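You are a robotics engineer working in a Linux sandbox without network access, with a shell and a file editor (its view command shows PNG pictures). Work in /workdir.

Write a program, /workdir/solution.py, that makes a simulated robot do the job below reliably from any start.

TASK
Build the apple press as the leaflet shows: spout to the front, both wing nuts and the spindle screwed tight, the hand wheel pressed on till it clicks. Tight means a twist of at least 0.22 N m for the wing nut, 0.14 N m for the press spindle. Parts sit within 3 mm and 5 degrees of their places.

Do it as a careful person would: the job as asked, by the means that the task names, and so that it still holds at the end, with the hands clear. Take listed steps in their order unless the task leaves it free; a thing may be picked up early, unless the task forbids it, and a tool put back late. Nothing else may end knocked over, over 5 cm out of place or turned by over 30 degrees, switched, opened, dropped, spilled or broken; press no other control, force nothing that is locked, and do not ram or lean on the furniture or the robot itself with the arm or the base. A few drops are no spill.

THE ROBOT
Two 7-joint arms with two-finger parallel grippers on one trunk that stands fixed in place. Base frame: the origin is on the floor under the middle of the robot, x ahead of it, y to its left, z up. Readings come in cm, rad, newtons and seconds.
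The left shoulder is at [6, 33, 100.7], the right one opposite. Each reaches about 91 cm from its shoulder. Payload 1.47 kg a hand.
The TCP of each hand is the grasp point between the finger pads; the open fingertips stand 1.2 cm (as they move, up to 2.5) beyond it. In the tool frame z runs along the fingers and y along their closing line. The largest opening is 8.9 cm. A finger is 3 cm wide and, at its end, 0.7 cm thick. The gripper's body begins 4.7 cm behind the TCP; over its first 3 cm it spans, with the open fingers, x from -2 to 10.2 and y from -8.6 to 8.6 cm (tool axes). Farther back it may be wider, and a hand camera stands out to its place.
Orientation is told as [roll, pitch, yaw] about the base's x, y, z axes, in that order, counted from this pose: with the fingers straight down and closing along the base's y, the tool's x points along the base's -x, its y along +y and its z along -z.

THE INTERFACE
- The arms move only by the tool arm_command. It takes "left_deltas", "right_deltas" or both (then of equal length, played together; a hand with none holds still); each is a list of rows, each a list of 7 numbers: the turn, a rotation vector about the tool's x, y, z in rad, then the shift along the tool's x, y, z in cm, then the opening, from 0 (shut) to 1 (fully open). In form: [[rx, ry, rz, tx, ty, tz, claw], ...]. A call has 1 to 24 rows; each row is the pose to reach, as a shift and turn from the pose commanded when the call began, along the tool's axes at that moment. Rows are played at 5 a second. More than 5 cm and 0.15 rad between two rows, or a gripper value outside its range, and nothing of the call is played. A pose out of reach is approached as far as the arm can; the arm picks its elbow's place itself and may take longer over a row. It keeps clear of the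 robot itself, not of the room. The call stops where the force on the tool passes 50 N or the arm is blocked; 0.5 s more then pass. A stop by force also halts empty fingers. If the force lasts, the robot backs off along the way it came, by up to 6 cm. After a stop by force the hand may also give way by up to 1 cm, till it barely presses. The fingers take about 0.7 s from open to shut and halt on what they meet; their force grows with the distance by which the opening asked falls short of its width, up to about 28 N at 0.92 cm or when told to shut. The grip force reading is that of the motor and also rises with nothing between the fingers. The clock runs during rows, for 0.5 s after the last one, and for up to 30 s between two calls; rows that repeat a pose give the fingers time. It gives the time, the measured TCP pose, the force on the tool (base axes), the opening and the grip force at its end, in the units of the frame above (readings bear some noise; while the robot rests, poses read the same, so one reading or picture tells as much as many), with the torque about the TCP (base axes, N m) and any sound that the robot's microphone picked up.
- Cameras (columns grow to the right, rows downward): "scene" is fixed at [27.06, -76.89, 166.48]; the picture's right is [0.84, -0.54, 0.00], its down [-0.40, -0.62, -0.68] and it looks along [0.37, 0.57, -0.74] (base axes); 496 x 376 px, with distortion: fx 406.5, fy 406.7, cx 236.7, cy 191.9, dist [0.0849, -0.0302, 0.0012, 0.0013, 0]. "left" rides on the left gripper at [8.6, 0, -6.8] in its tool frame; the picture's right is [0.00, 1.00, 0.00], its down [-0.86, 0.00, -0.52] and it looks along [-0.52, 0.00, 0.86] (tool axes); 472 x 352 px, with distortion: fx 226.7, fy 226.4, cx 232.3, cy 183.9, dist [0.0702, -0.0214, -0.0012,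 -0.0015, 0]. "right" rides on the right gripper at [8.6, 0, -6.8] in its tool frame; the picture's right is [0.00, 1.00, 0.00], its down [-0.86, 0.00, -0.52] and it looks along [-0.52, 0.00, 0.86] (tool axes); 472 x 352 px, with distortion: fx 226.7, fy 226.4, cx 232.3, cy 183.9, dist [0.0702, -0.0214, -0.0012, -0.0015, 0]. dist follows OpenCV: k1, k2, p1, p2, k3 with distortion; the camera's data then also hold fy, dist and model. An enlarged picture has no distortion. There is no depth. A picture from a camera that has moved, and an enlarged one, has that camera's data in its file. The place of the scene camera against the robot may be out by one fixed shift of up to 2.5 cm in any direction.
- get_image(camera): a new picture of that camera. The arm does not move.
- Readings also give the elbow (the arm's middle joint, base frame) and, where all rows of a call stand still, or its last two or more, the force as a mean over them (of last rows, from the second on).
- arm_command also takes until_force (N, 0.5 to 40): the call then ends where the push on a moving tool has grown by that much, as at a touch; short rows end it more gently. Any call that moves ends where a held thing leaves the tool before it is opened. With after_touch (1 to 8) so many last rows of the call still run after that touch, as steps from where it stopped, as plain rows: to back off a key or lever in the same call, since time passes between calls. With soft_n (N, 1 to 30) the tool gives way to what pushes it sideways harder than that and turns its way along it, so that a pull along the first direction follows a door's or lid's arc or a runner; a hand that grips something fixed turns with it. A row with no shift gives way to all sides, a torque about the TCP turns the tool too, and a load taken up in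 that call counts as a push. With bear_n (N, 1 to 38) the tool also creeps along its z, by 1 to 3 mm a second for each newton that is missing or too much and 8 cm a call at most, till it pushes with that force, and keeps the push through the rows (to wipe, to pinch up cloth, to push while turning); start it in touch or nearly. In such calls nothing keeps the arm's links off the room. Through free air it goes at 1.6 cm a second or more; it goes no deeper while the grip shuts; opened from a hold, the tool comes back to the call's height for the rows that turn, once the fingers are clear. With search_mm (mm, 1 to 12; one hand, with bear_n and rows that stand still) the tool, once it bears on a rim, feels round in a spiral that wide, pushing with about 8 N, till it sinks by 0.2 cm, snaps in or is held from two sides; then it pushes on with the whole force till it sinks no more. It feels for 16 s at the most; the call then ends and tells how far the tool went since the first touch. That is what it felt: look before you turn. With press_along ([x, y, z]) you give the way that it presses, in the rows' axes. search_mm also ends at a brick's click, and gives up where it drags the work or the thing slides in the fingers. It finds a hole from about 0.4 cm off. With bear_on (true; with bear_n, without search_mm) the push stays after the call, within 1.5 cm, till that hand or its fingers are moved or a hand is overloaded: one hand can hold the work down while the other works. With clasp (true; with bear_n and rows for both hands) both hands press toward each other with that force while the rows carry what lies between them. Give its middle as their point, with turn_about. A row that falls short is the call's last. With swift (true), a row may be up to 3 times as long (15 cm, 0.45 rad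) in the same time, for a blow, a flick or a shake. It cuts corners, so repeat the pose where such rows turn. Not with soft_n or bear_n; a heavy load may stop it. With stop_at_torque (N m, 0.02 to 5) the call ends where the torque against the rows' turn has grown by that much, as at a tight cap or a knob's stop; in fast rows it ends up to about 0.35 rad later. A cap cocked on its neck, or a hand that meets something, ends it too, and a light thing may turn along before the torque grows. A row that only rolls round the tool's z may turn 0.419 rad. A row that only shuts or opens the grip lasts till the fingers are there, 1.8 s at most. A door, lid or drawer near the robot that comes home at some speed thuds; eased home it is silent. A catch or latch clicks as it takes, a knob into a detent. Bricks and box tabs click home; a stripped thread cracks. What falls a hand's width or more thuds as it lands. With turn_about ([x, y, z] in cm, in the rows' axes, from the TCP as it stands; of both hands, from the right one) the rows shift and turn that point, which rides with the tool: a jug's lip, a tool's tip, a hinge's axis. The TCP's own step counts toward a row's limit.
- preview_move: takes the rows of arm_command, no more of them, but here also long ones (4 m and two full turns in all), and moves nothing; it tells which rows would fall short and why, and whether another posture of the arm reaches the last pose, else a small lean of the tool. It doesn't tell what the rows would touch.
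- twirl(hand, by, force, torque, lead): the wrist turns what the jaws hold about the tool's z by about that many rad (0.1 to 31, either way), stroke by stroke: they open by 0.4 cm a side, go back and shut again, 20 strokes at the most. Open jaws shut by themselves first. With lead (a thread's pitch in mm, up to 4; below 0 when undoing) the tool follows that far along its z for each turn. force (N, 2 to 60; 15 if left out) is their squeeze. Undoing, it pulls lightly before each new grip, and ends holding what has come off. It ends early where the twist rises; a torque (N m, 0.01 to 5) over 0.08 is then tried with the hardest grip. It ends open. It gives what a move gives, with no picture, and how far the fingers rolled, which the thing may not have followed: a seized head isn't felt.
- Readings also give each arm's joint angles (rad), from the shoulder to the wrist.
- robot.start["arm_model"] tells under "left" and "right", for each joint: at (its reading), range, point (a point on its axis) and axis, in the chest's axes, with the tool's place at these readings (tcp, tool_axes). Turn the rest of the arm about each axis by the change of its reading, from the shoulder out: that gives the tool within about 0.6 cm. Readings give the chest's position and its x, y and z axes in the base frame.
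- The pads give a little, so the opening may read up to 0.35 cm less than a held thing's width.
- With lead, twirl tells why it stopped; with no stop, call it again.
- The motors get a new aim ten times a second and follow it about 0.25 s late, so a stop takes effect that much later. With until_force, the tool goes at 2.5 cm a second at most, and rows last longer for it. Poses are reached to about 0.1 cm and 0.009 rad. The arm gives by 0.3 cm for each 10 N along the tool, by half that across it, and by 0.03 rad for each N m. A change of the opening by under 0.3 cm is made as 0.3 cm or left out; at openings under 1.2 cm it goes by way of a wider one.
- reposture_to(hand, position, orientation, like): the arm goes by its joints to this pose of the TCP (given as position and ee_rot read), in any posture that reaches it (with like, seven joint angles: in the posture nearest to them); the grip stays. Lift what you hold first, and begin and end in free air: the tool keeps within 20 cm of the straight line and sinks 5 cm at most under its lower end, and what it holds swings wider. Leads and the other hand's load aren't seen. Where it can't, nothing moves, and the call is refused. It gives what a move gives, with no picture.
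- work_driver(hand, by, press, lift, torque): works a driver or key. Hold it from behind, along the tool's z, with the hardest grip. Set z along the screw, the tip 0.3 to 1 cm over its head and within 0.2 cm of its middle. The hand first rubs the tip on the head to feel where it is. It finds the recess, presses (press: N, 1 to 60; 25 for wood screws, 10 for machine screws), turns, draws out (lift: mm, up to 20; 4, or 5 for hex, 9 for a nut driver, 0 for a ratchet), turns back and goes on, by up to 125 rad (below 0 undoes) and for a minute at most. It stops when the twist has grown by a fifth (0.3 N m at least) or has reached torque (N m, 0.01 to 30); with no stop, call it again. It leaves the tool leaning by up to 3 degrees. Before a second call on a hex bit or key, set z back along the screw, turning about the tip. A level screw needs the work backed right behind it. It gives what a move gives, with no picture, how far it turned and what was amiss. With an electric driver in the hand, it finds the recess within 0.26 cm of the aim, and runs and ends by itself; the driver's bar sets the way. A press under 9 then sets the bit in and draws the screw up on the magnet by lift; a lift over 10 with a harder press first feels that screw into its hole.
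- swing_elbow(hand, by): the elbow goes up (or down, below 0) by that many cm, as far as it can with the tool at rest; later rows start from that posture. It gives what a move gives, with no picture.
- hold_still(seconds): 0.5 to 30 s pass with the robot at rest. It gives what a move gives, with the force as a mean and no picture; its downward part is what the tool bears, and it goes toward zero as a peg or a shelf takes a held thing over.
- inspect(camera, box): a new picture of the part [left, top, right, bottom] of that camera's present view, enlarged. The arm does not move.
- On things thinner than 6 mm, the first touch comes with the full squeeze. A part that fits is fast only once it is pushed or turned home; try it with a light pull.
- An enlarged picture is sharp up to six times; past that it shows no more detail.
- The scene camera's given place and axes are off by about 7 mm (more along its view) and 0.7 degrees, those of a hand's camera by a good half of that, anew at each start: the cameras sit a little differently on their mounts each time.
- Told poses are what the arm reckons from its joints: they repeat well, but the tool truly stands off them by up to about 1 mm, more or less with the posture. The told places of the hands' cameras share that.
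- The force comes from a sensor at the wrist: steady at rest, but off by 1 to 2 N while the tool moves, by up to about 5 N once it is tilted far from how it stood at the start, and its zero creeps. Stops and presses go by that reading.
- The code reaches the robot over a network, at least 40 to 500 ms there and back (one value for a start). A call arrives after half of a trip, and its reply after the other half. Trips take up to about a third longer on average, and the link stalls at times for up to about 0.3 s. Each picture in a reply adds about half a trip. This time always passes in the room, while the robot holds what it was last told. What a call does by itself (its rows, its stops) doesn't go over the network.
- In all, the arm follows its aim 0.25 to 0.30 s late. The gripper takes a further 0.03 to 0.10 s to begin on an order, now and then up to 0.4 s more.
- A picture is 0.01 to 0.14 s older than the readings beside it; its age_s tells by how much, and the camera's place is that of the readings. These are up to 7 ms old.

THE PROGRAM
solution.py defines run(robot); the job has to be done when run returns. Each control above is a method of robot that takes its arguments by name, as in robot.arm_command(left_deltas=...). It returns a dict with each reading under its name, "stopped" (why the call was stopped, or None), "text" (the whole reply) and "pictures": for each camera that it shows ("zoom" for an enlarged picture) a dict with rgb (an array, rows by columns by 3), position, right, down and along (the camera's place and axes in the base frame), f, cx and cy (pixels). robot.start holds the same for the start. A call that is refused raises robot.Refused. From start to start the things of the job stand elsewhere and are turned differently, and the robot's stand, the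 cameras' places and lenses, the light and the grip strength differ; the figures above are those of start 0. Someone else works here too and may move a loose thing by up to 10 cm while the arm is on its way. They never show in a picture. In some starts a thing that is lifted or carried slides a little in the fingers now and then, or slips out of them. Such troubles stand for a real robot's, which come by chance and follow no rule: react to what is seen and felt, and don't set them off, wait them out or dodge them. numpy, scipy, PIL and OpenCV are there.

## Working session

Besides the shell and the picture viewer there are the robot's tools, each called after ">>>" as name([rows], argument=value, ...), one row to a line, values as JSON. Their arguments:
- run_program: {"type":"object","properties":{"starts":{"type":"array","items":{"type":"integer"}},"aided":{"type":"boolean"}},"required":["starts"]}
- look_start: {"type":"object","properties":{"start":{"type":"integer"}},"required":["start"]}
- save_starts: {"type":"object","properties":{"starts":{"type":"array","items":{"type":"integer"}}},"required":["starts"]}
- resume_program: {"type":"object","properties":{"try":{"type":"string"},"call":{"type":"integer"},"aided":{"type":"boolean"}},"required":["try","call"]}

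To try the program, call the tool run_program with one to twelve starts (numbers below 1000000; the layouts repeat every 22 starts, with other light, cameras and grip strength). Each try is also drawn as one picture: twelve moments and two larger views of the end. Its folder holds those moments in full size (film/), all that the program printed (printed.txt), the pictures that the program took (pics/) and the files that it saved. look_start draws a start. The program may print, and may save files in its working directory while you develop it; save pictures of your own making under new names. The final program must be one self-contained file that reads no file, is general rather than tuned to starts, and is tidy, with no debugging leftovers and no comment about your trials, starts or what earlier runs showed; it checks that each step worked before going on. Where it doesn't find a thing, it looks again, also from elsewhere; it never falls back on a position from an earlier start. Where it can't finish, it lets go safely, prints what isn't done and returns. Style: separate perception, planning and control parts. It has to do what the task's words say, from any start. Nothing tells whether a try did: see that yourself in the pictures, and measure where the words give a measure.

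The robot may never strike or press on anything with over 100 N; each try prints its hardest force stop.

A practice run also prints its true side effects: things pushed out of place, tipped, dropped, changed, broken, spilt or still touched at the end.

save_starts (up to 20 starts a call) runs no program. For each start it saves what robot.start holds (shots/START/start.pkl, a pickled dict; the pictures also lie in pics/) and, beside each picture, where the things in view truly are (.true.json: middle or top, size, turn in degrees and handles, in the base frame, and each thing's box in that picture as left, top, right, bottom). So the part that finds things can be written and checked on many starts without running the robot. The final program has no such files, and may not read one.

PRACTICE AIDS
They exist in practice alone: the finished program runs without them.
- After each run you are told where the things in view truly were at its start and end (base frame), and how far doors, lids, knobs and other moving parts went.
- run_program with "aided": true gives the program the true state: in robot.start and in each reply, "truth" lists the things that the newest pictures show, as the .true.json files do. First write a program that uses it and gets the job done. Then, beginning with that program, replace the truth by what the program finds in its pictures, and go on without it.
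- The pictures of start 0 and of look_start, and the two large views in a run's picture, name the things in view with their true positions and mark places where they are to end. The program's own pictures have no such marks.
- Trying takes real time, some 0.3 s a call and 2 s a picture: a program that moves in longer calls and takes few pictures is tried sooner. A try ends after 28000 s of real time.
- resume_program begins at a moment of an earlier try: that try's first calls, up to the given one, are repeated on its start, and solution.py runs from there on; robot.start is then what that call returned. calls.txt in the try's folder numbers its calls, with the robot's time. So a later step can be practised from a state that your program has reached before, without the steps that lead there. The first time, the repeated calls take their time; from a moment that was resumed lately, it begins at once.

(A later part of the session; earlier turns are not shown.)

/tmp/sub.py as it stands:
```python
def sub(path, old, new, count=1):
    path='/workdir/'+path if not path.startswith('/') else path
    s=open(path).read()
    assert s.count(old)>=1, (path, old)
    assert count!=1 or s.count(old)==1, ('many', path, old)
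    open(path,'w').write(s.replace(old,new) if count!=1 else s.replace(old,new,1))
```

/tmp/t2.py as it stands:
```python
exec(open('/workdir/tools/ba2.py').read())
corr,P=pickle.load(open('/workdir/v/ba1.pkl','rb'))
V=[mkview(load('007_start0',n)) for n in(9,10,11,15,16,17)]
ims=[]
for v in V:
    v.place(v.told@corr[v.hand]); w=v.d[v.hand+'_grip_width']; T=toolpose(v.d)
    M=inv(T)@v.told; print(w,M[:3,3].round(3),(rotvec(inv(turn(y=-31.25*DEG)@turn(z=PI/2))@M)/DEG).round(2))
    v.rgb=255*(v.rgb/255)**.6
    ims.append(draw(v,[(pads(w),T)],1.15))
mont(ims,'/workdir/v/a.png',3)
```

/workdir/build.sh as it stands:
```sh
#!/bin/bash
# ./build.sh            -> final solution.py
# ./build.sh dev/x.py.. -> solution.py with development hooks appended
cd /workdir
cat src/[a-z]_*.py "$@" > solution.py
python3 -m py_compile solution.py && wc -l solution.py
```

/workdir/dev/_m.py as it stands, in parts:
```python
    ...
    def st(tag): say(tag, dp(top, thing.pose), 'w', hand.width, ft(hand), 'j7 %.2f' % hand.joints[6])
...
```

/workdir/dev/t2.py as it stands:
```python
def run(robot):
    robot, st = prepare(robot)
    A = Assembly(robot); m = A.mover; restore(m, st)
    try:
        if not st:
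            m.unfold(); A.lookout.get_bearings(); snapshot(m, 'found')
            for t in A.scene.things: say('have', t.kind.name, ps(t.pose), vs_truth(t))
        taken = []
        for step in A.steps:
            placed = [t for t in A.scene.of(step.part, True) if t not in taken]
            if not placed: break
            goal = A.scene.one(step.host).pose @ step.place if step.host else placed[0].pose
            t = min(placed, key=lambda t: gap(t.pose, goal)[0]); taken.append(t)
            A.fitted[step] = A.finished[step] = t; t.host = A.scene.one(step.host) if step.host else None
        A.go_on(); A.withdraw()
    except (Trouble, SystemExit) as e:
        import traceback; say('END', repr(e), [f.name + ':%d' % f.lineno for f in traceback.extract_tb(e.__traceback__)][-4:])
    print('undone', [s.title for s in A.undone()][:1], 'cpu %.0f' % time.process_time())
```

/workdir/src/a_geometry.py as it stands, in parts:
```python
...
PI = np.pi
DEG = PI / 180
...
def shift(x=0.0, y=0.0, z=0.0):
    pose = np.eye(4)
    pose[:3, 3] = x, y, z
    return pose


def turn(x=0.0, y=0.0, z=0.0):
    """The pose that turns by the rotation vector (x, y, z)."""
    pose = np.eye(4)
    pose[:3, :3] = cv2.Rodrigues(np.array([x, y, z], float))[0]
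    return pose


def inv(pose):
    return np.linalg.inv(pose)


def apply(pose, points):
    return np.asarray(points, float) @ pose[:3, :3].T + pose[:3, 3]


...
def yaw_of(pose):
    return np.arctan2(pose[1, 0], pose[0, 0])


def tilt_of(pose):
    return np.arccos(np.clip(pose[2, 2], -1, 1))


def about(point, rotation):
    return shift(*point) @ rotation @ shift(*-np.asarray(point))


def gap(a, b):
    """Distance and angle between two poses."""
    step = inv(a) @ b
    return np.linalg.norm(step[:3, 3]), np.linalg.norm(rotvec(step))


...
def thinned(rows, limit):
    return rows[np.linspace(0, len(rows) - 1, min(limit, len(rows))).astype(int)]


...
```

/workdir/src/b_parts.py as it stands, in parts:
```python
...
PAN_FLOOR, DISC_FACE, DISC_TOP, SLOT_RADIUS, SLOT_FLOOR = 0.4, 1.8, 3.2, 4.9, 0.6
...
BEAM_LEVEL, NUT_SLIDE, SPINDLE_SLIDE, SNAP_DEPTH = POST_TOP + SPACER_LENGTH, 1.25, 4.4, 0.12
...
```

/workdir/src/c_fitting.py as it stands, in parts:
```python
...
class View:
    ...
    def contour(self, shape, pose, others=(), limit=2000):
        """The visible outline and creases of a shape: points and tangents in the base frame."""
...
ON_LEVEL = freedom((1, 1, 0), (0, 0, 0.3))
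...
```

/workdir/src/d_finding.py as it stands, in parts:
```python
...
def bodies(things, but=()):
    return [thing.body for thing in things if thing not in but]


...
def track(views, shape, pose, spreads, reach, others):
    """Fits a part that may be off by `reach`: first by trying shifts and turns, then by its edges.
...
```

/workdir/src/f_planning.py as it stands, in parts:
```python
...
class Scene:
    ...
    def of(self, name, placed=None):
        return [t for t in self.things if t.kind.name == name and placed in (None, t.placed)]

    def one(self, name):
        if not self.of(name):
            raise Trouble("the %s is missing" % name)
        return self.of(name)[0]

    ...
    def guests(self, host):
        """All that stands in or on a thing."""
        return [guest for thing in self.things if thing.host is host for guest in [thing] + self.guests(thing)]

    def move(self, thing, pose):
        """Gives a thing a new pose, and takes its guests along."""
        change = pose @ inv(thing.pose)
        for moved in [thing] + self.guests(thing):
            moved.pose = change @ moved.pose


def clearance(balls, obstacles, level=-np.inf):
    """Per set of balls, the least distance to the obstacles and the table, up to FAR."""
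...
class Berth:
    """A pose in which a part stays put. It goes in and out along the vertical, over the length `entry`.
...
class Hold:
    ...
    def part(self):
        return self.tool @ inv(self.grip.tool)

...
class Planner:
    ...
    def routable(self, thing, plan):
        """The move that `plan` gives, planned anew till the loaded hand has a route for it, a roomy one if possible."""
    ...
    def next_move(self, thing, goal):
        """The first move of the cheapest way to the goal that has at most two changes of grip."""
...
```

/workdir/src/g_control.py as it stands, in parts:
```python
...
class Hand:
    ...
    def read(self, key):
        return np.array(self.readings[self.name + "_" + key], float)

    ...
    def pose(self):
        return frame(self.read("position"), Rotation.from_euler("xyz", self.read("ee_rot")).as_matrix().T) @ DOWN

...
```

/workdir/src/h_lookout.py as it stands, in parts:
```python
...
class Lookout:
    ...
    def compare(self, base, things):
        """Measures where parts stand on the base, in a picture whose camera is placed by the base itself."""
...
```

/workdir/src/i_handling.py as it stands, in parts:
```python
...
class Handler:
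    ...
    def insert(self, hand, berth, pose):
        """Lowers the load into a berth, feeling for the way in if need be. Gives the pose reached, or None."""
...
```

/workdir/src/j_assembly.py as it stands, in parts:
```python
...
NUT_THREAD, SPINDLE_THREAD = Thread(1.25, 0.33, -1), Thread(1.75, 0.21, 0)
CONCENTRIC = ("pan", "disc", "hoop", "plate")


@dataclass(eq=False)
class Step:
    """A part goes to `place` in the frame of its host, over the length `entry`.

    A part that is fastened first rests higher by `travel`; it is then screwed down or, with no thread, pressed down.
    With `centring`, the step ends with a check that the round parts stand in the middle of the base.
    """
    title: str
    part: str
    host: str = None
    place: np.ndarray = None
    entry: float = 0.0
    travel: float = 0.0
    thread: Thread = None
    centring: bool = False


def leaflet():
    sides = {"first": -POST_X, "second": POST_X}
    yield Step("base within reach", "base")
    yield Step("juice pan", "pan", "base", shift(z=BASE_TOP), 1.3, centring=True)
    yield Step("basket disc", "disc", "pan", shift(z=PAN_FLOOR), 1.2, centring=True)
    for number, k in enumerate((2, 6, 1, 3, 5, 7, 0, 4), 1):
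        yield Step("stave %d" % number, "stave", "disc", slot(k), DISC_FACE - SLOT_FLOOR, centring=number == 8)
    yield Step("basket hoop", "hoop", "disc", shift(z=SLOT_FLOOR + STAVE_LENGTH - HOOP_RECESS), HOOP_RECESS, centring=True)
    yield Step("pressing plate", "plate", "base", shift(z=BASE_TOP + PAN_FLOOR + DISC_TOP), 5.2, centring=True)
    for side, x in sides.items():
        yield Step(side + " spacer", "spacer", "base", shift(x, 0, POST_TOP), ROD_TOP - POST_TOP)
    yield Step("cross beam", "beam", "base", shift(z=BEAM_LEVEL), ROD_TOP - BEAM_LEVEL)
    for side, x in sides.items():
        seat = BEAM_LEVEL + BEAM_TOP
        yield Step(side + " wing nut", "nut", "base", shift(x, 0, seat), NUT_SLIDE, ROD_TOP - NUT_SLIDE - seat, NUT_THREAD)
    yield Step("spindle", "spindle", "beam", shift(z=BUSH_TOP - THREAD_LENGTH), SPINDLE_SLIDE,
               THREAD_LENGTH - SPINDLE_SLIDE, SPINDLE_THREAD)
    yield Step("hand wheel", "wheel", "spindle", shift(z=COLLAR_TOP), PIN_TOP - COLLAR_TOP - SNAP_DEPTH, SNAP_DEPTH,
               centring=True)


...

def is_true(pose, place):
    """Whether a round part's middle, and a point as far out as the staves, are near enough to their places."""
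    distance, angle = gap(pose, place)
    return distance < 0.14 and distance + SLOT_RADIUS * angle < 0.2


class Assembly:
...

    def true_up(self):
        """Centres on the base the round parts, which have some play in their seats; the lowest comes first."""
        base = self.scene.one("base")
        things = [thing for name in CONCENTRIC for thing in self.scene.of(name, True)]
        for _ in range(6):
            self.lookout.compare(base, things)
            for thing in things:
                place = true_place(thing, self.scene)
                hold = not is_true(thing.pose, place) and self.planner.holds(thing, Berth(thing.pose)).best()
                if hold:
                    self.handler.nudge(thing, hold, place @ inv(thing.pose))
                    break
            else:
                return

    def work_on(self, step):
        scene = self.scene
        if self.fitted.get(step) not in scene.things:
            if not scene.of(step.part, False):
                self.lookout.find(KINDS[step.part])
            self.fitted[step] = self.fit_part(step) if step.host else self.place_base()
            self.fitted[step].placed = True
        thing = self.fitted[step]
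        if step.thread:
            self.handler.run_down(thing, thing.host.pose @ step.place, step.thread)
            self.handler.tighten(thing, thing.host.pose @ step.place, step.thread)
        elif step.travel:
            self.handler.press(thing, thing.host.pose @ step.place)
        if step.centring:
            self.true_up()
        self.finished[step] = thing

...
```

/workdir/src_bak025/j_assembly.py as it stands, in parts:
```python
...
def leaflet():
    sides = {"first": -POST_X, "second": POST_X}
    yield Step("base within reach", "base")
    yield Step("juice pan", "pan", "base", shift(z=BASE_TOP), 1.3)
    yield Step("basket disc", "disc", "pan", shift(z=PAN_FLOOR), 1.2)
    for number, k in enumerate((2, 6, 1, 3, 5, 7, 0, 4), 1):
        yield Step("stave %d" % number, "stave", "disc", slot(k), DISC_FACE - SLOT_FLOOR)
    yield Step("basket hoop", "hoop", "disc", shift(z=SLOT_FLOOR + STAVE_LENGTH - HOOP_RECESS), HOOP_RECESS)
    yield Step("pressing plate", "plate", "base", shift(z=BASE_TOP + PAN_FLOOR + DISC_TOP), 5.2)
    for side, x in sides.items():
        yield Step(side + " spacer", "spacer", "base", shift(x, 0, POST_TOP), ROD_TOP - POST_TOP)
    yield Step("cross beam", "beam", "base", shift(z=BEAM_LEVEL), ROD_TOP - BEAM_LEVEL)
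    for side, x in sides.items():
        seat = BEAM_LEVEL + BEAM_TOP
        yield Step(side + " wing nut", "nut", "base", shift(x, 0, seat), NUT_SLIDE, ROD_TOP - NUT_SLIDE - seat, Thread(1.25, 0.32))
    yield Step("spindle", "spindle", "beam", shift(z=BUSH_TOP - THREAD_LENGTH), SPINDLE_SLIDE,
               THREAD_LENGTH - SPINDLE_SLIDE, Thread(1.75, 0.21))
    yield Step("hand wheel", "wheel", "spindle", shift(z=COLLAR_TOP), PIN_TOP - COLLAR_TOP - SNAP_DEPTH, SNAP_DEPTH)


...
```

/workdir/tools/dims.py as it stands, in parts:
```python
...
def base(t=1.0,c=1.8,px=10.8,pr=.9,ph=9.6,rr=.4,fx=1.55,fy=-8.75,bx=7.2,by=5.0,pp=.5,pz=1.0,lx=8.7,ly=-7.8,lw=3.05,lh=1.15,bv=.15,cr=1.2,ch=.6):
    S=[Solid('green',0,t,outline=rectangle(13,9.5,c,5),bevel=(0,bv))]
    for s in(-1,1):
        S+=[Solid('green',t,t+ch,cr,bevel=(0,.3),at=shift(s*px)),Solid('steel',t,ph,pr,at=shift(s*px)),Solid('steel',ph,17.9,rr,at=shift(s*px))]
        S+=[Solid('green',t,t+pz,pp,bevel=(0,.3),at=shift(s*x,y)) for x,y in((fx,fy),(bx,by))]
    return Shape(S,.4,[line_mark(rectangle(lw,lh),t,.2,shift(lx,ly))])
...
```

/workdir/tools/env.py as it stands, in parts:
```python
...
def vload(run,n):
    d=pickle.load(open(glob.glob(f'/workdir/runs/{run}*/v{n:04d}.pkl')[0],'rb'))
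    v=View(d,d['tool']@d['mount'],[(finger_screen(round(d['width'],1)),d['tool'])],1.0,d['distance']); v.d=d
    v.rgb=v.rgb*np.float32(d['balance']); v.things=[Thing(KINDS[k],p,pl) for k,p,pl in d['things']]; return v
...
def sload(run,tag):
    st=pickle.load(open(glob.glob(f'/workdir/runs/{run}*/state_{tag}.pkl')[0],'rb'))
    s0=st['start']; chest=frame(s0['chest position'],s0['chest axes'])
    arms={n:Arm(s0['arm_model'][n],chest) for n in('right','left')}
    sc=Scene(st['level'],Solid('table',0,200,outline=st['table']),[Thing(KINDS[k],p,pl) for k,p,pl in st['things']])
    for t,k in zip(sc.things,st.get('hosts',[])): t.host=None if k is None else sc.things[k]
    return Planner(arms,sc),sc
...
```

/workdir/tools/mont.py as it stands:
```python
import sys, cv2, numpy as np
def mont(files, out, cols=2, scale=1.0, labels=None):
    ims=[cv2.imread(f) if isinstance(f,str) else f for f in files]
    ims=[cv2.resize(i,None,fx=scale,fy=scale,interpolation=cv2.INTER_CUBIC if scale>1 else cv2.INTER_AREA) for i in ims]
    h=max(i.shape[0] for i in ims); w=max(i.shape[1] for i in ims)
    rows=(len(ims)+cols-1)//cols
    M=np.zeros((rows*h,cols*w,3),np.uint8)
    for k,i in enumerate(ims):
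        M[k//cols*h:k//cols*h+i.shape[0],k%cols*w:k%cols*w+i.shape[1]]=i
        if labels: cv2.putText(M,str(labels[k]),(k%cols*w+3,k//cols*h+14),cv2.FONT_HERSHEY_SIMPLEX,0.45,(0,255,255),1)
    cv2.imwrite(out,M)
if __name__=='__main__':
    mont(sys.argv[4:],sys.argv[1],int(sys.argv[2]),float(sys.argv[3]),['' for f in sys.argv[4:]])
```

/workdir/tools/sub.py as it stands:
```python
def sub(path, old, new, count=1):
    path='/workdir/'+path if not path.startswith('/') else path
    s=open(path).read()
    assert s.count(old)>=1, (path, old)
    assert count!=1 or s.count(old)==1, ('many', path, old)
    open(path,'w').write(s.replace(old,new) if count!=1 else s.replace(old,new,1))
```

View /workdir/tmp/h49.jpg

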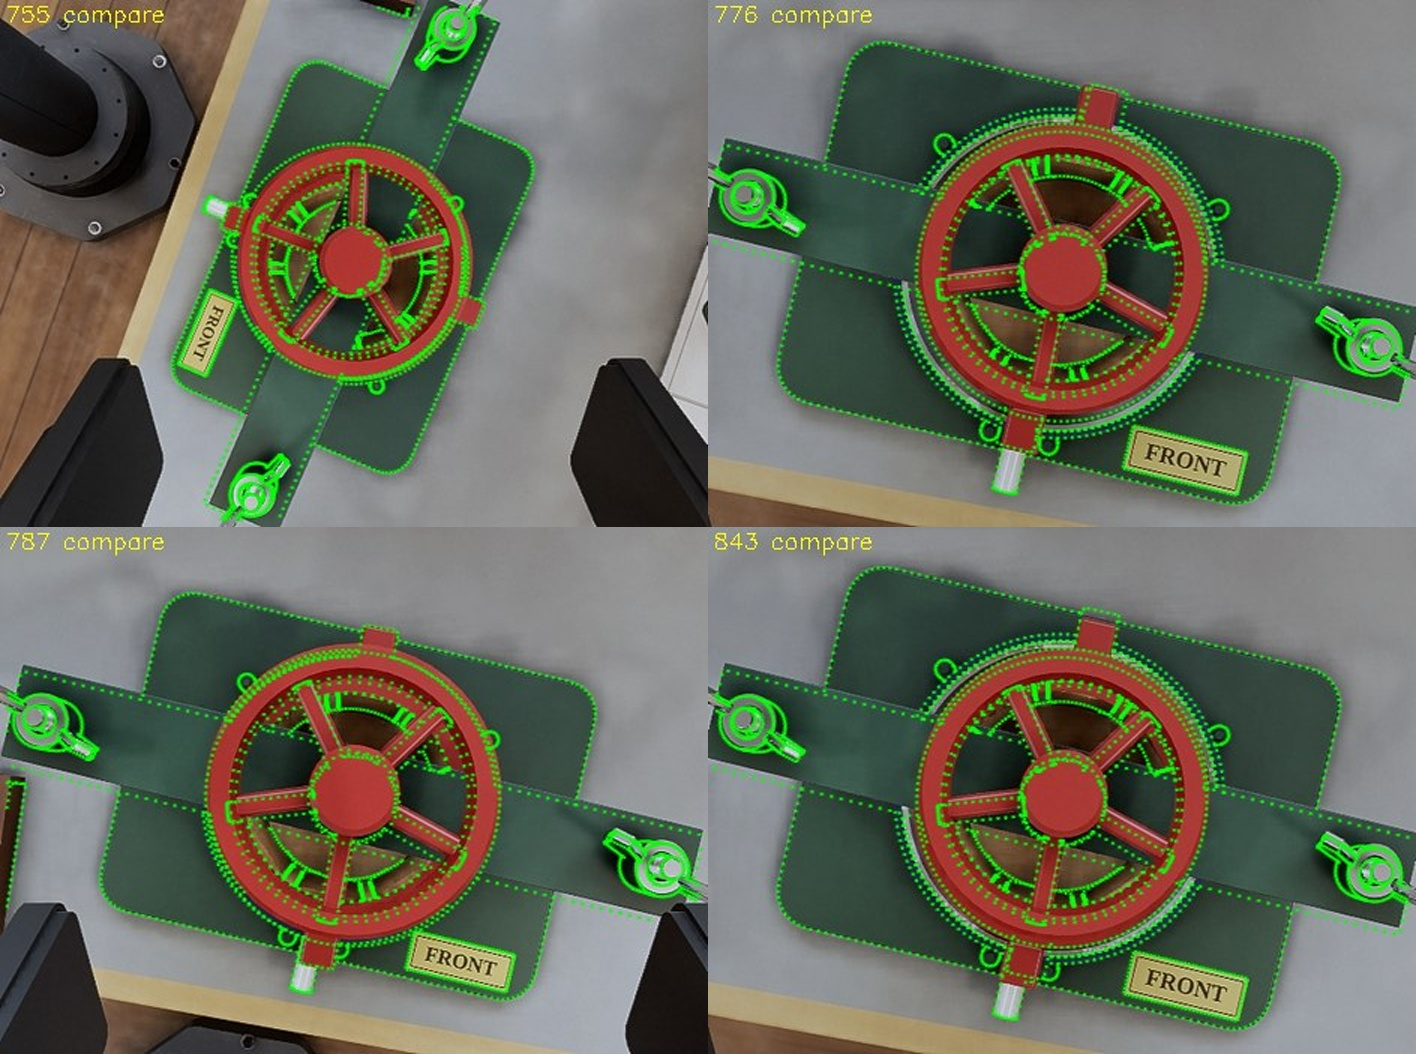

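```bash
cd /workdir; W=170 ./lg 051_start49 473 750 | grep -v "^.[0-9]*. grasp\|SNAPSHOT\|twirl\|until_force" | grep "refit base\|refit beam\|lower\|TROUBLE\|seek\|misfit\|====\|routable"
```

```text
[473] refit base sup 0.63 n657 [0.075 -0.072 0.] [0. 0. 0.03] 
[473] ===== first spacer cpu 149
[473] routable spacer c0.8 right w2.2 t8>8 [72.4 -40.57 73.97] y0.8 t0.0 -> [64.15 1.66 83.5] y26.8 t0.0 base
[490] refit base sup 0.71 n415 [-0.168 0.118 0.006] [0. 0. -0.26] 
[493] lower spacer proud -0.04 [0.091 -0.009 -0.037] [-0.22 0.22 0.] [-0.3 -0.8 -0.2] [0.12 -0.07 0.01] 
[496] fit_part misfit [0.125 -0.004 0.] [-0. 0. -0.01]
[496] ===== second spacer cpu 154
[496] routable spacer c0.9 right w2.2 t8>8 [51.86 -39.6 73.97] y165.1 t0.0 -> [62.73 -19.71 83.5] y-168.5 t0.0 base
[510] refit base sup 0.72 n371 [0.058 -0.03 -0.002] [0. 0. 0.13] 
[513] lower spacer proud -0.04 [0.024 0.002 -0.038] [0.01 0.13 -0.06] [0.2 -0.7 -0.5] [0.1 0.01 -0.02] 
[516] fit_part misfit [0.037 -0.015 0.] [0. 0. 0.]
[516] ===== cross beam cpu 159
[516] routable beam c2.0 left w3.4 t22>22 [66.05 50.08 73.97] y-180.0 t0.0 -> [63.44 -9. 87.5] y86.7 t0.0 base
[523] refit beam sup 0.80 n226 [0.055 -0.006 0.] [-0. 0. -0.03] 
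[534] refit base sup 0.69 n214 [0.18 -0.101 -0.005] [0. 0. 0.05] 
[537] lower beam proud 0.02 [-0.035 -0.037 0.015] [0.14 -0.01 -0.33] [0.2 0.1 -2.] [0. 0.14 -0.08] 
[540] refit beam sup 0.76 n233 [-0.003 0. 0.] [0. 0. -0.24] 
[540] fit_part misfit [-0.003 0. 0.] [0. -0. -0.24]
[540] ===== first wing nut cpu 161
[540] routable nut c9.5 right w4.5 t38>52 [55.07 -24.6 74.87] y32.0 t90.0 -> [64.24 1.64 90.64] y86.7 t0.0 base
[558] refit base sup 0.53 n69 [-0.2 0.282 -0.004] [0. 0. -0.01] 
[560] lower nut proud -0.00 [0.015 -0.127 -0.003] [-0.2 0.14 0.16] [1.4 -2.6 0.] [0.02 -0.08 0.04] 
[563] TROUBLE Trouble('the nut sits askew') ['work_on:2870', 'work_on:2673', 'g:2855', 'fit_part:2650']
[563] ===== first wing nut cpu 170
[563] routable nut c0.2 left w4.5 t8>8 [63.8 1.81 90.64] y86.7 t0.0 -> [64.04 1.92 90.64] y86.7 t0.0 base
[580] refit base sup 0.37 n283 [0.257 -0.261 0.008] [0. 0. -0.25] 
[583] lower nut proud 1.13 [-0.009 0.03 1.131] [0.27 0.32 -0.13] [0.6 -0.4 -0.2] [0.04 0.1 -0.01] 
[584] seek [64.21 1.7 90.61] y85.8 t1.1[1.2 -1.1 0.3] [0.06 0.11 0.]
[588] fit_part misfit [-0.194 0.021 0.] [0. 0. -0.06]
[613] ===== second wing nut cpu 174
[613] routable nut c5.5 right w4.5 t15>43 [64.13 -30.95 74.87] y94.7 t90.0 -> [59.88 -29.93 74.45] y60.0 t32.0 None
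[630] lower nut proud 0.04 [-0.025 -0.051 0.041] [0.1 0.09 -0.2] [0. -0.7 -0.4] [0.11 0.1 -0.08] 
[633] routable nut c0.0 right w4.5 t0>0 [60.34 -30.05 73.97] y60.5 t0.0 -> [63.02 -19.82 90.65] y86.5 t0.0 base
[647] refit base sup 0.62 n253 [-0.002 0.079 -0.011] [0. 0. -0.06] 
[650] lower nut proud 1.07 [0.024 -0.057 1.065] [-0.11 0.02 0.18] [-0.1 -1.2 -1.] [0.16 0.02 -0.02] 
[651] seek [62.91 -19.75 90.57] y86.7 t0.4[0. -0.8 -0.5] [0.12 -0.02 -0.02]
[655] fit_part misfit [-0.132 -0.022 -0.] [0. 0. -0.06]
[683] ===== spindle cpu 186
[683] routable spindle c0.0 right w2.7 t0>0 [64.41 -39.66 74.47] y-20.7 t0.0 -> [63.67 -9. 86.29] y26.2 t0.0 beam
[696] refit beam sup 0.75 n297 [-0.211 0.002 -0.008] [-0. 0. -0.04] 
[699] lower spindle proud 0.05 [0.046 -0.005 0.052] [-0.04 -0.12 0.35] [0.8 -1.7 -0.6] [0.16 0. -0.01] 
[702] fit_part misfit [-0.016 -0.008 0.] [-0. 0. -0.04]
[728] ===== hand wheel cpu 192
[728] routable wheel c0.2 right w2.6 t0>0 [57.83 -51. 73.97] y133.6 t0.0 -> [63.49 -9. 92.4] y177.8 t0.0 spindle
[744] lower wheel proud 0.05 [0.001 0.058 0.055] [-0.08 0.14 0.31] [0.2 -0.9 -0.1] [0.14 0.06 -0.03] 
[747] fit_part misfit [-0.016 0.043 0.] [0. 0. -0.19]
```

```bash
cd /workdir; for d in runs/03[4-9]* runs/04[0-2]* runs/051*; do [ -f $d/log.txt ] && { echo -n "$(basename $d): "; awk '/=====/{s=($0 ~ /wing nut/)} s && /refit base/{printf "b%s/%s ", $5,$6} s && /lower nut/{printf "p%s ", $5} s && /TROUBLE/{printf "[%s] ", $5$6$7} s && /fit_part misfit/{gsub(/[][]/,""); printf "m%.2f | ", sqrt($4*$4+$5*$5)}' $d/log.txt; echo; } ; done
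```

```text
034_start10: b0.74/n267 p0.01 m0.01 | p-0.05 b0.73/n265 p-0.00 m0.05 | 
034_start11: b0.49/n244 p0.05 m0.05 | p-0.03 b0.60/n268 p1.18 m0.10 | 
034_start8: [isnotwhere] b0.52/n259 p0.00 m0.05 | p0.08 b0.59/n223 p-0.02 m0.05 | [isnottight] [isnottight] 
034_start9: b0.70/n254 p1.21 m0.05 | b0.57/n182 p0.05 m0.03 | [isnottight] [isnottight] [isnottight] [isnottight] 
036_start9: b0.58/n179 p0.02 m0.01 | 
037_start22: b0.64/n345 p0.00 m0.05 | p-0.01 b0.63/n364 p0.02 m0.05 | 
037_start23: b0.62/n272 p-0.01 m0.06 | b0.46/n236 p0.99 m0.07 | 
037_start24: b0.47/n146 p0.01 m0.03 | [isnottight')] p-0.00 b0.66/n241 p0.01 m0.05 | 
037_start28: b0.53/n252 p0.04 m0.06 | b0.62/n247 p0.03 m0.04 | 
040_start25: b0.73/n238 p-0.02 m0.04 | p-0.04 b0.71/n249 p0.00 m0.09 | 
040_start26: b0.67/n259 p0.00 m0.04 | b0.68/n262 p0.02 m0.07 | 
040_start27: b0.52/n63 p0.09 m0.05 | p0.02 b0.65/n251 p0.01 m0.07 | 
040_start29: b0.64/n279 p0.03 m0.03 | b0.72/n267 p0.00 m0.06 | 
040_start30: b0.62/n265 p1.07 m0.04 | p0.03 b0.72/n282 p0.05 m0.09 | 
040_start32: b0.67/n267 p0.06 m0.07 | p-0.02 b0.70/n271 p0.01 m0.08 | 
041_start31: b0.64/n261 p0.03 m0.05 | b0.56/n202 p0.04 m0.03 | 
041_start33: b0.64/n262 p0.01 m0.09 | p-0.03 b0.77/n260 p0.03 m0.09 | 
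041_start45: 
041_start47: b0.70/n256 p0.03 m0.01 | p-0.02 b0.74/n264 p0.02 m0.08 | 
051_start44: b0.57/n357 p0.05 m0.07 | [isnotwhere] [tomovethe] [tomovethe] [tomovethe] [tomovethe] [tomovethe] 
051_start46: b0.66/n140 p1.13 m0.11 | p-0.10 b0.69/n275 p1.18 m0.16 | 
051_start48: b0.73/n266 p0.02 m0.04 | b0.79/n266 p0.04 m0.05 | 
051_start49: b0.53/n69 p-0.00 [sitsaskew')['work_on:2870',] b0.37/n283 p1.13 m0.20 | p0.04 b0.62/n253 p1.07 m0.13 | 
```

```bash
cd /workdir; cat > tmp/p46.py <<'E'
exec(open('/workdir/tools/env.py').read())
import re
for f in sorted(glob.glob('/workdir/runs/051_start46/v0*.pkl')):
    n=int(f[-8:-4])
    if not 484<n<755: continue
    v=vload('051_start46',n)
    T={t.kind.name:t for t in v.things if t.placed}
    b,p=T['base'],T['pan']
    ob=bodies(v.things,[b]); op=bodies(v.things,[p])
    if len(v.contour(p.kind.shape,p.pose,op)[0])<60 or len(v.contour(b.kind.shape,b.pose,ob)[0])<100: continue
    fb=track([v],b.kind.shape,b.pose,ON_LEVEL,0.6,ob)
    fp=track([v],p.kind.shape,fb.pose@inv(b.pose)@p.pose,ON_LEVEL,0.6,op)
    print(n,'%.2f %d %.2f %d'%(fb.support,fb.count,fp.support,fp.count),(inv(fb.pose)@fp.pose)[:2,3].round(2),round(yaw_of(inv(fb.pose)@fp.pose)/DEG,1),fb.pose[:2,3].round(2),round(yaw_of(fb.pose)/DEG,1))
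E
python3 tmp/p46.py; W=150 ./lg 051_start46 485 755 | grep "====\|routable\|seek\|TROUBLE"
```

```text
485 0.59 668 0.75 556 [ 0.02 -0.01] -0.6 [63.36 -8.92] -79.8
503 0.58 454 0.84 416 [0.04 0.12] -1.0 [63.37 -9.05] -79.7
523 0.73 387 0.77 444 [ 0.03 -0.  ] -1.1 [63.51 -9.1 ] -79.9
529 0.89 99 0.84 100 [-0.04 -0.17] 0.8 [63.54 -9.12] -80.2
548 0.70 237 0.79 188 [0.1  0.02] -1.6 [63.36 -9.  ] -79.7
549 0.74 238 0.79 188 [0.1 0. ] -1.5 [63.37 -9.  ] -79.8
555 0.64 309 0.83 243 [ 0.1  -0.02] -1.0 [63.37 -9.03] -80.1
570 0.68 136 0.60 147 [0.07 0.07] -0.7 [63.37 -8.94] -80.4
641 0.68 276 0.81 316 [ 0. -0.] -1.7 [63.51 -9.09] -79.9
752 0.67 384 0.62 258 [ 0.11 -0.03] -1.2 [63.57 -9.09] -80.0
[485] ===== first spacer cpu 168
[485] routable spacer c0.7 right w2.2 t8>8 [69.46 -33.91 74.05] y-0.1 t0.0 -> [61.43 1.57 83.53] y25.2 t0.0 base
[509] ===== second spacer cpu 174
[509] routable spacer c0.8 right w2.2 t8>8 [52.7 -33.65 74.05] y179.8 t0.0 -> [65.28 -19.64 83.54] y-169.7 t0.0 base
[529] ===== cross beam cpu 178
[529] routable beam c1.7 left w3.4 t8>8 [64.08 44.13 74.05] y-150.1 t0.0 -> [63.51 -9.1 87.54] y100.1 t0.0 base
[555] ===== first wing nut cpu 181
[555] routable nut c8.6 left w4.5 t53>37 [58.74 -34.13 74.95] y-167.6 t90.0 -> [61.46 1.6 90.69] y100.2 t0.0 base
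[574] seek [61.44 1.61 90.63] y100.9 t0.8[0. 0.5 0.2] [-0.06 -0.02 -0.01]
[608] ===== second wing nut cpu 194
[608] routable nut c4.0 right w4.5 t8>50 [58.75 -28.85 74.95] y-173.4 t90.0 -> [68. -29.86 74.53] y180.0 t32.0 None
[626] routable nut c0.1 right w4.5 t0>0 [68.21 -30.4 74.05] y-175.8 t0.0 -> [65.32 -19.53 90.68] y-79.9 t0.0 base
[645] seek [65.28 -19.74 90.69] y-80.2 t1.1[0.3 0.4 0.3] [-0.07 -0.01 -0.01]
[675] ===== spindle cpu 211
[675] routable spindle c8.9 right w1.0 t22>60 [59.02 -43.75 74.6] y-90.3 t81.5 -> [63.54 -9.11 86.33] y-80.1 t0.0 beam
[722] ===== hand wheel cpu 225
[722] routable wheel c0.2 right w2.6 t0>0 [64.6 -57.75 74.05] y-61.9 t0.0 -> [63.47 -9.05 92.45] y-22.9 t0.0 spindle
```

```bash
cd /workdir; python3 - <<'E'
import sys; sys.path.insert(0,'/workdir/tools')
from sub import sub
p='/workdir/src/j_assembly.py'
sub(p,'''CONCENTRIC = ("pan", "disc", "hoop", "plate")
''','''CONCENTRIC = ("pan", "disc", "hoop", "plate")
CLOSELY, WELL_ENOUGH = 0.14, 0.21
''')
sub(p,'''    With `centring`, the step ends with a check that the round parts stand in the middle of the base.
''','''    With `centring`, the step ends with a check that the round parts stand that near to the middle of the base.
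''')
sub(p,'''    centring: bool = False
''','''    centring: float = None
''')
s=open(p).read()
s=s.replace('centring=number == 8)','\n                   centring=CLOSELY if number == 8 else None)').replace('SLOT_FLOOR, \n','SLOT_FLOOR,\n')
s=s.replace('''THREAD_LENGTH - SPINDLE_SLIDE, SPINDLE_THREAD)''','''THREAD_LENGTH - SPINDLE_SLIDE, SPINDLE_THREAD, centring=WELL_ENOUGH)''')
s=s.replace(''', SNAP_DEPTH,
               centring=True)''',''', SNAP_DEPTH)''')
s=s.replace('centring=True','centring=CLOSELY')
open(p,'w').write(s)
sub(p,'''def is_true(pose, place):
    """Whether a round part's middle, and a point as far out as the staves, are near enough to their places."""
    distance, angle = gap(pose, place)
    return distance < 0.14 and distance + SLOT_RADIUS * angle < 0.2
''','''def is_true(thing, place, tolerance):
    """Whether a round part, and the staves if it carries them, stand near enough to their places."""
    distance, angle = gap(thing.pose, place)
    lever = SLOT_RADIUS if thing.kind.name in ("pan", "disc") else 0.0
    return distance < tolerance and angle < 3.5 * DEG and distance + lever * angle < tolerance + 0.06
''')
sub(p,'''    def true_up(self):''','''    def true_up(self, tolerance):''')
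sub(p,'''        for _ in range(6):
            self.lookout.compare(base, things)''','''        for allowed in np.linspace(tolerance, WELL_ENOUGH, 6):
            self.lookout.compare(base, things)''')
sub(p,'''not is_true(thing.pose, place) and''','''not is_true(thing, place, allowed) and''')
sub(p,'''            self.true_up()''','''            self.true_up(step.centring)''')
E
sed -n 28,66p src/j_assembly.py; grep -n "def nudge" -A14 src/i_handling.py
```

```text
def leaflet():
    sides = {"first": -POST_X, "second": POST_X}
    yield Step("base within reach", "base")
    yield Step("juice pan", "pan", "base", shift(z=BASE_TOP), 1.3, centring=CLOSELY)
    yield Step("basket disc", "disc", "pan", shift(z=PAN_FLOOR), 1.2, centring=CLOSELY)
    for number, k in enumerate((2, 6, 1, 3, 5, 7, 0, 4), 1):
        yield Step("stave %d" % number, "stave", "disc", slot(k), DISC_FACE - SLOT_FLOOR,
                   centring=CLOSELY if number == 8 else None)
    yield Step("basket hoop", "hoop", "disc", shift(z=SLOT_FLOOR + STAVE_LENGTH - HOOP_RECESS), HOOP_RECESS, centring=CLOSELY)
    yield Step("pressing plate", "plate", "base", shift(z=BASE_TOP + PAN_FLOOR + DISC_TOP), 5.2, centring=CLOSELY)
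    for side, x in sides.items():
        yield Step(side + " spacer", "spacer", "base", shift(x, 0, POST_TOP), ROD_TOP - POST_TOP)
    yield Step("cross beam", "beam", "base", shift(z=BEAM_LEVEL), ROD_TOP - BEAM_LEVEL)
    for side, x in sides.items():
        seat = BEAM_LEVEL + BEAM_TOP
        yield Step(side + " wing nut", "nut", "base", shift(x, 0, seat), NUT_SLIDE, ROD_TOP - NUT_SLIDE - seat, NUT_THREAD)
    yield Step("spindle", "spindle", "beam", shift(z=BUSH_TOP - THREAD_LENGTH), SPINDLE_SLIDE,
               THREAD_LENGTH - SPINDLE_SLIDE, SPINDLE_THREAD, centring=WELL_ENOUGH)
    yield Step("hand wheel", "wheel", "spindle", shift(z=COLLAR_TOP), PIN_TOP - COLLAR_TOP - SNAP_DEPTH, SNAP_DEPTH)


def true_place(thing, scene):
    """The pose in which a round part stands in the middle of the base, and square to it if that shows.

    Once the staves are in, the disc can only be moved with the pan, so the two share what they are apart.
    """
    base = scene.one("base")
    place = shift(*base.pose[:2, 3], thing.pose[2, 3]) @ turn(z=yaw_of(base.pose if thing.kind.spins else thing.pose))
    if thing.kind.name == "pan" and scene.of("stave", True):
        disc = scene.one("disc")
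        return blend(place, true_place(disc, scene) @ inv(disc.pose) @ thing.pose, 0.6)
    return place


def is_true(thing, place, tolerance):
    """Whether a round part, and the staves if it carries them, stand near enough to their places."""
    distance, angle = gap(thing.pose, place)
142:    def nudge(self, thing, hold, change):
143-        """Slides a part a little on its seat, if it can be gripped."""
144-        pose = thing.pose
145-        with contextlib.suppress(Trouble):
146-            hand = self.grip(thing, hold)
147-            try:
148-                hand.go(change @ thing.pose @ inv(between_pads(hand, thing, hold)), CREEP)
149-                pose = change @ pose
150-            finally:
151-                self.let_go(hand, hold)
152-        thing.pose = nearest_twin(thing.kind, thing.pose, pose)
153-        self.scene.move(thing, pose)
154-
155-    def set_down(self, hand):
156-        """Lays whatever the jaws still hold on a free part of the table, and opens them."""
```

```bash
cd /workdir; cat > tools/moved.py <<'E'
exec(open('/workdir/tools/env.py').read())
rng=np.random.default_rng(int(sys.argv[1]))
steps=list(leaflet())
runs=[os.path.basename(d) for p in('037_*','040_*','041_*','051_*','034_*') for d in glob.glob('/workdir/runs/'+p) if os.path.exists(d+'/state_first_wing_nut.pkl') and os.path.exists(d+'/state_base_within_reach.pkl')]
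pick=[i for i,s in enumerate(steps) if s.host and (s.part!='stave' or s.title=='stave 2')]
t0=time.time()
while time.time()-t0<float(sys.argv[2]):
    run=runs[rng.integers(len(runs))]; i=pick[rng.integers(len(pick))]; st=steps[i]
    try: pl,sc=sload(run,steps[i-1].title.replace(' ','_'))
    except Exception as e: continue
    loose=sc.of(st.part,False)
    if not loose: continue
    thing=loose[rng.integers(len(loose))]
    mover=thing.host or thing
    if mover is thing and st.part=='spindle' and tilt_of(thing.pose)<0.1: continue
    if st.part=='stave' and mover is thing and thing.pose[2,3]>sc.level+0.5: continue
    comp=[mover]+sc.guests(mover); p0=mover.pose.copy(); ok=False
    for _ in range(60):
        a=rng.uniform(0,2*PI); r=rng.uniform(3,10)
        P=shift(r*np.cos(a),r*np.sin(a))@about(apply(p0,mover.kind.shape.middle),turn(z=rng.uniform(-.5,.5)))@p0
        if st.part=='nut' and tilt_of(P)>1:
            z=P[:3,2]; P=shift(*P[:2,3],sc.level)@turn(z=np.arctan2(z[1],z[0])+PI/2)@thing.kind.stances[1+rng.integers(3)][0]
        pts=apply(P,thinned(mover.kind.shape.points,300))
        if sc.table.distance(pts).max()<-0.5 and clearance(np.pad(pts,((0,0),(0,1))),bodies(sc.things,comp))>1.5: ok=True; break
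    if not ok: continue
    sc.move(mover,P)
    host=sc.one(st.host); goal=Berth(host.pose@shift(z=st.travel)@st.place,st.entry,host)
    t=time.time(); res=[]; start=thing.pose.copy()
    try:
        for n in range(4):
            m=pl.routable(thing,lambda: pl.next_move(thing,goal)); res.append(round(float(m.cost),1))
            if m.target is goal: break
            thing.pose=m.leave.part@inv(m.target.pose)@m.target.rest; thing.host=m.target.host
        else: res.append('LOOP')
    except Trouble as e: res.append('FAIL')
    print(run,st.title,start[:3,3].round(1),round(yaw_of(start)/DEG),round(tilt_of(start)/DEG),res,'%.0fs'%(time.time()-t),flush=True)
    if res[-1] in('FAIL','LOOP'): pickle.dump((run,i,sc.things.index(mover),P),open('/workdir/tmp/moved_fail_%s_%d.pkl'%(sys.argv[1],int(time.time()-t0)),'wb'))
E
(nice -n 15 python3 tools/moved.py 1 3000 > tmp/moved1.txt 2>&1 &) ; ./build.sh dev/hooks.py dev/t2.py; sleep 45; cat tmp/moved1.txt
```

```text
2924 solution.py
040_start25 second spacer [ 56.1 -33.6  74. ] 26 0 [0.8] 4s
040_start27 basket hoop [ 71.2 -56.6  74. ] 124 0 [1.3] 3s
034_start11 second spacer [ 67.7 -44.3  75.1] 140 90 [7.3] 16s
034_start8 basket hoop [ 82.2 -58.3  74. ] 120 0 [2.8] 2s
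040_start32 basket disc [ 81.  -39.4  74. ] 38 0 [1.3] 1s
034_start9 first spacer [ 53.5 -51.1  74. ] 1 0 [0.9] 3s
037_start22 first wing nut [ 59.2 -46.2  74.9] -88 90 [4.6, 4.2] 6s
```

>>> run_program(starts=[50,51,52,53])

```text
start 50: the program ran to its end; ended at 2369 s after 734 calls; force stops 0; side effects: none; picture: runs/052_start50/film.png
truly, at the start (base frame, cm): apple press base middle [72.2, -9.6, 82.9], turned -86.0 degrees; juice pan middle [76.9, 14.5, 75.2], turned -90.0 degrees; basket disc middle [83.0, -32.2, 75.6], turned -93.0 degrees; basket stave middle [54.9, 26.9, 78.3], turned -81.0 degrees; basket stave middle [55.6, 22.3, 78.3], turned -81.0 degrees; basket stave middle [56.3, 17.8, 78.3], turned -81.0 degrees; basket stave middle [57.0, 13.2, 78.3], turned -81.0 degrees; basket stave middle [61.2, 27.9, 78.3], turned -81.0 degrees; basket stave middle [61.9, 23.3, 78.3], turned -81.0 degrees; basket stave middle [62.6, 18.8, 78.3], turned -81.0 degrees; basket stave middle [63.4, 14.2, 78.3], turned -81.0 degrees; basket hoop middle [84.0, -51.3, 74.8], turned 9.0 degrees; pressing plate middle [74.7, 32.1, 77.1], turned -7.0 degrees; cross beam middle [56.2, -10.2, 75.6], turned -89.0 degrees; brass spacer middle [51.2, -23.2, 76.0], turned -159.0 degrees; brass spacer middle [86.6, -22.7, 76.0], turned -73.0 degrees
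truly, at the end (base frame, cm): apple press base middle [65.0, -12.3, 82.9], turned -77.0 degrees; juice pan middle [63.4, -12.8, 76.5], turned -76.0 degrees; basket disc middle [65.0, -12.3, 77.3], turned -76.0 degrees; basket stave middle [69.2, -14.8, 80.0], turned -121.0 degrees; basket stave middle [66.1, -17.1, 80.0], turned -166.0 degrees; basket stave middle [62.4, -16.6, 80.0], turned -31.0 degrees; basket stave middle [67.5, -8.1, 80.0], turned 149.0 degrees; basket stave middle [60.2, -13.5, 80.0], turned -76.0 degrees; basket stave middle [69.7, -11.2, 80.0], turned 104.0 degrees; basket stave middle [60.7, -9.8, 80.0], turned -121.0 degrees; basket stave middle [63.7, -7.6, 80.0], turned -166.0 degrees; basket hoop middle [65.0, -12.3, 83.2], turned 103.0 degrees; pressing plate middle [65.0, -12.4, 82.0], turned -40.0 degrees; cross beam middle [65.0, -12.3, 89.1], turned -77.0 degrees; brass spacer middle [62.5, -1.8, 85.5], turned -142.0 degrees; brass spacer middle [67.4, -22.8, 85.5], turned -59.0 degrees
spindle: the spindle stands otherwise than was planned for
undone [] cpu 210

start 51: the program ran to its end; ended at 2242 s after 691 calls; force stops 0; side effects: none; picture: runs/052_start51/film.png
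truly, at the start (base frame, cm): apple press base middle [70.8, -16.1, 82.9], turned -86.0 degrees; juice pan middle [74.1, 10.5, 75.2], turned -90.0 degrees; basket disc middle [78.2, -39.4, 75.6], turned -94.0 degrees; basket stave middle [53.8, 21.2, 78.3], turned -90.0 degrees; basket stave middle [53.8, 16.6, 78.3], turned -90.0 degrees; basket stave middle [53.9, 12.0, 78.3], turned -90.0 degrees; basket stave middle [53.9, 7.4, 78.3], turned -90.0 degrees; basket stave middle [60.2, 21.2, 78.3], turned -90.0 degrees; basket stave middle [60.2, 16.6, 78.3], turned -90.0 degrees; basket stave middle [60.3, 12.0, 78.3], turned -90.0 degrees; basket stave middle [60.3, 7.4, 78.3], turned -90.0 degrees; basket hoop middle [85.6, -59.6, 74.8], turned -145.0 degrees; pressing plate middle [73.7, 26.3, 77.1], turned -55.0 degrees; cross beam middle [54.2, -11.7, 75.6], turned -82.0 degrees; brass spacer middle [85.6, -22.7, 76.0], turned 58.0 degrees; brass spacer middle [54.3, -27.6, 76.0], turned 97.0 degrees
truly, at the end (base frame, cm): apple press base middle [65.8, -15.0, 82.9], turned -75.0 degrees; juice pan middle [64.4, -15.6, 76.5], turned -75.0 degrees; basket disc middle [66.0, -15.1, 77.3], turned -76.0 degrees; basket stave middle [63.5, -19.3, 80.0], turned 150.0 degrees; basket stave middle [68.5, -10.9, 80.0], turned 149.0 degrees; basket stave middle [67.2, -19.9, 80.0], turned -165.0 degrees; basket stave middle [64.8, -10.4, 80.0], turned -166.0 degrees; basket stave middle [61.2, -16.3, 80.0], turned 104.0 degrees; basket stave middle [70.7, -13.9, 80.0], turned 105.0 degrees; basket stave middle [70.2, -17.6, 80.0], turned -120.0 degrees; basket stave middle [61.7, -12.5, 80.0], turned -120.0 degrees; basket hoop middle [66.0, -15.1, 83.2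], turned -75.0 degrees; pressing plate middle [65.8, -15.1, 82.0], turned -100.0 degrees; cross beam middle [65.9, -15.1, 89.1], turned -75.0 degrees; brass spacer middle [68.6, -25.5, 85.5], turned 33.0 degrees; brass spacer middle [63.1, -4.7, 85.5], turned 112.0 degrees
first wing nut: the nut is not where it was
undone [] cpu 209

start 52: the program ran to its end; ended at 2386 s after 703 calls; force stops 0; side effects: none; picture: runs/052_start52/film.png
truly, at the start (base frame, cm): apple press base middle [73.7, -21.5, 82.9], turned -87.0 degrees; juice pan middle [76.9, 5.1, 75.2], turned -97.0 degrees; basket disc middle [76.2, -43.2, 75.6], turned -89.0 degrees; basket stave middle [54.6, 14.4, 78.3], turned -84.0 degrees; basket stave middle [55.1, 9.8, 78.3], turned -84.0 degrees; basket stave middle [55.5, 5.2, 78.3], turned -84.0 degrees; basket stave middle [56.0, 0.7, 78.3], turned -84.0 degrees; basket stave middle [61.0, 15.0, 78.3], turned -84.0 degrees; basket stave middle [61.5, 10.5, 78.3], turned -84.0 degrees; basket stave middle [61.9, 5.9, 78.3], turned -84.0 degrees; basket stave middle [62.4, 1.3, 78.3], turned -84.0 degrees; basket hoop middle [77.0, -66.7, 74.8], turned -62.0 degrees; pressing plate middle [86.0, 25.8, 77.1], turned -81.0 degrees; cross beam middle [56.7, -18.1, 75.6], turned -94.0 degrees; brass spacer middle [50.3, -24.0, 76.0], turned -116.0 degrees; brass spacer middle [56.5, -70.0, 76.0], turned 81.0 degrees
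truly, at the end (base frame, cm): apple press base middle [67.5, -22.1, 82.9], turned -85.0 degrees; juice pan middle [66.0, -22.4, 76.5], turned -84.0 degrees; basket disc middle [67.6, -22.3, 77.3], turned -84.0 degrees; basket stave middle [70.7, -18.5, 80.0], turned 141.0 degrees; basket stave middle [63.8, -19.2, 80.0], turned -129.0 degrees; basket stave middle [64.6, -26.1, 80.0], turned 141.0 degrees; basket stave middle [71.4, -25.4, 80.0], turned -129.0 degrees; basket stave middle [62.7, -22.8, 80.0], turned -84.0 degrees; basket stave middle [72.5, -21.8, 80.0], turned -84.0 degrees; basket stave middle [68.2, -27.1, 80.0], turned -174.0 degrees; basket stave middle [67.1, -17.4, 80.0], turned -174.0 degrees; basket hoop middle [67.6, -22.1, 83.2], turned -85.0 degrees; pressing plate middle [67.6, -22.2, 82.0], turned -105.0 degrees; cross beam middle [67.6, -22.1, 89.1], turned -85.0 degrees; brass spacer middle [68.5, -32.9, 85.5], turned 162.0 degrees; brass spacer middle [66.5, -11.4, 85.5], turned 130.0 degrees
spindle: the spindle stands otherwise than was planned for
undone [] cpu 240

start 53: the program ran to its end; ended at 2392 s after 759 calls; force stops 0; side effects: none; picture: runs/052_start53/film.png
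truly, at the start (base frame, cm): apple press base middle [74.2, -10.1, 82.9], turned -90.0 degrees; juice pan middle [76.7, 13.5, 75.2], turned -91.0 degrees; basket disc middle [82.8, -35.1, 75.6], turned -85.0 degrees; basket stave middle [55.4, 26.6, 78.3], turned -100.0 degrees; basket stave middle [54.6, 22.1, 78.3], turned -100.0 degrees; basket stave middle [53.8, 17.5, 78.3], turned -100.0 degrees; basket stave middle [53.0, 13.0, 78.3], turned -100.0 degrees; basket stave middle [61.7, 25.5, 78.3], turned -100.0 degrees; basket stave middle [60.9, 20.9, 78.3], turned -100.0 degrees; basket stave middle [60.1, 16.4, 78.3], turned -100.0 degrees; basket stave middle [59.3, 11.9, 78.3], turned -100.0 degrees; basket hoop middle [79.9, -54.4, 74.8], turned -55.0 degrees; pressing plate middle [74.5, 30.1, 77.1], turned -86.0 degrees; cross beam middle [52.6, -7.4, 75.6], turned -89.0 degrees; brass spacer middle [64.6, -28.3, 76.0], turned -168.0 degrees; brass spacer middle [59.8, -21.0, 76.0], turned 141.0 degrees
truly, at the end (base frame, cm): apple press base middle [63.9, -10.2, 82.9], turned -79.0 degrees; juice pan middle [62.3, -10.6, 76.5], turned -78.0 degrees; basket disc middle [63.9, -10.3, 77.3], turned -78.0 degrees; basket stave middle [68.7, -9.3, 80.0], turned -77.0 degrees; basket stave middle [68.0, -13.0, 80.0], turned -123.0 degrees; basket stave middle [66.6, -6.2, 80.0], turned 147.0 degrees; basket stave middle [59.8, -7.6, 80.0], turned -123.0 degrees; basket stave middle [59.1, -11.4, 80.0], turned 102.0 degrees; basket stave middle [61.2, -14.4, 80.0], turned -33.0 degrees; basket stave middle [64.9, -15.1, 80.0], turned -168.0 degrees; basket stave middle [62.8, -5.5, 80.0], turned -168.0 degrees; basket hoop middle [63.9, -10.2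, 83.2], turned -78.0 degrees; pressing plate middle [63.9, -10.3, 82.0], turned -120.0 degrees; cross beam middle [64.0, -10.2, 89.1], turned -79.0 degrees; brass spacer middle [66.0, -20.8, 85.5], turned -171.0 degrees; brass spacer middle [61.8, 0.4, 85.5], turned 153.0 degrees
spindle: the spindle is not where it was
spindle: the spindle stands otherwise than was planned for
undone [] cpu 258
```

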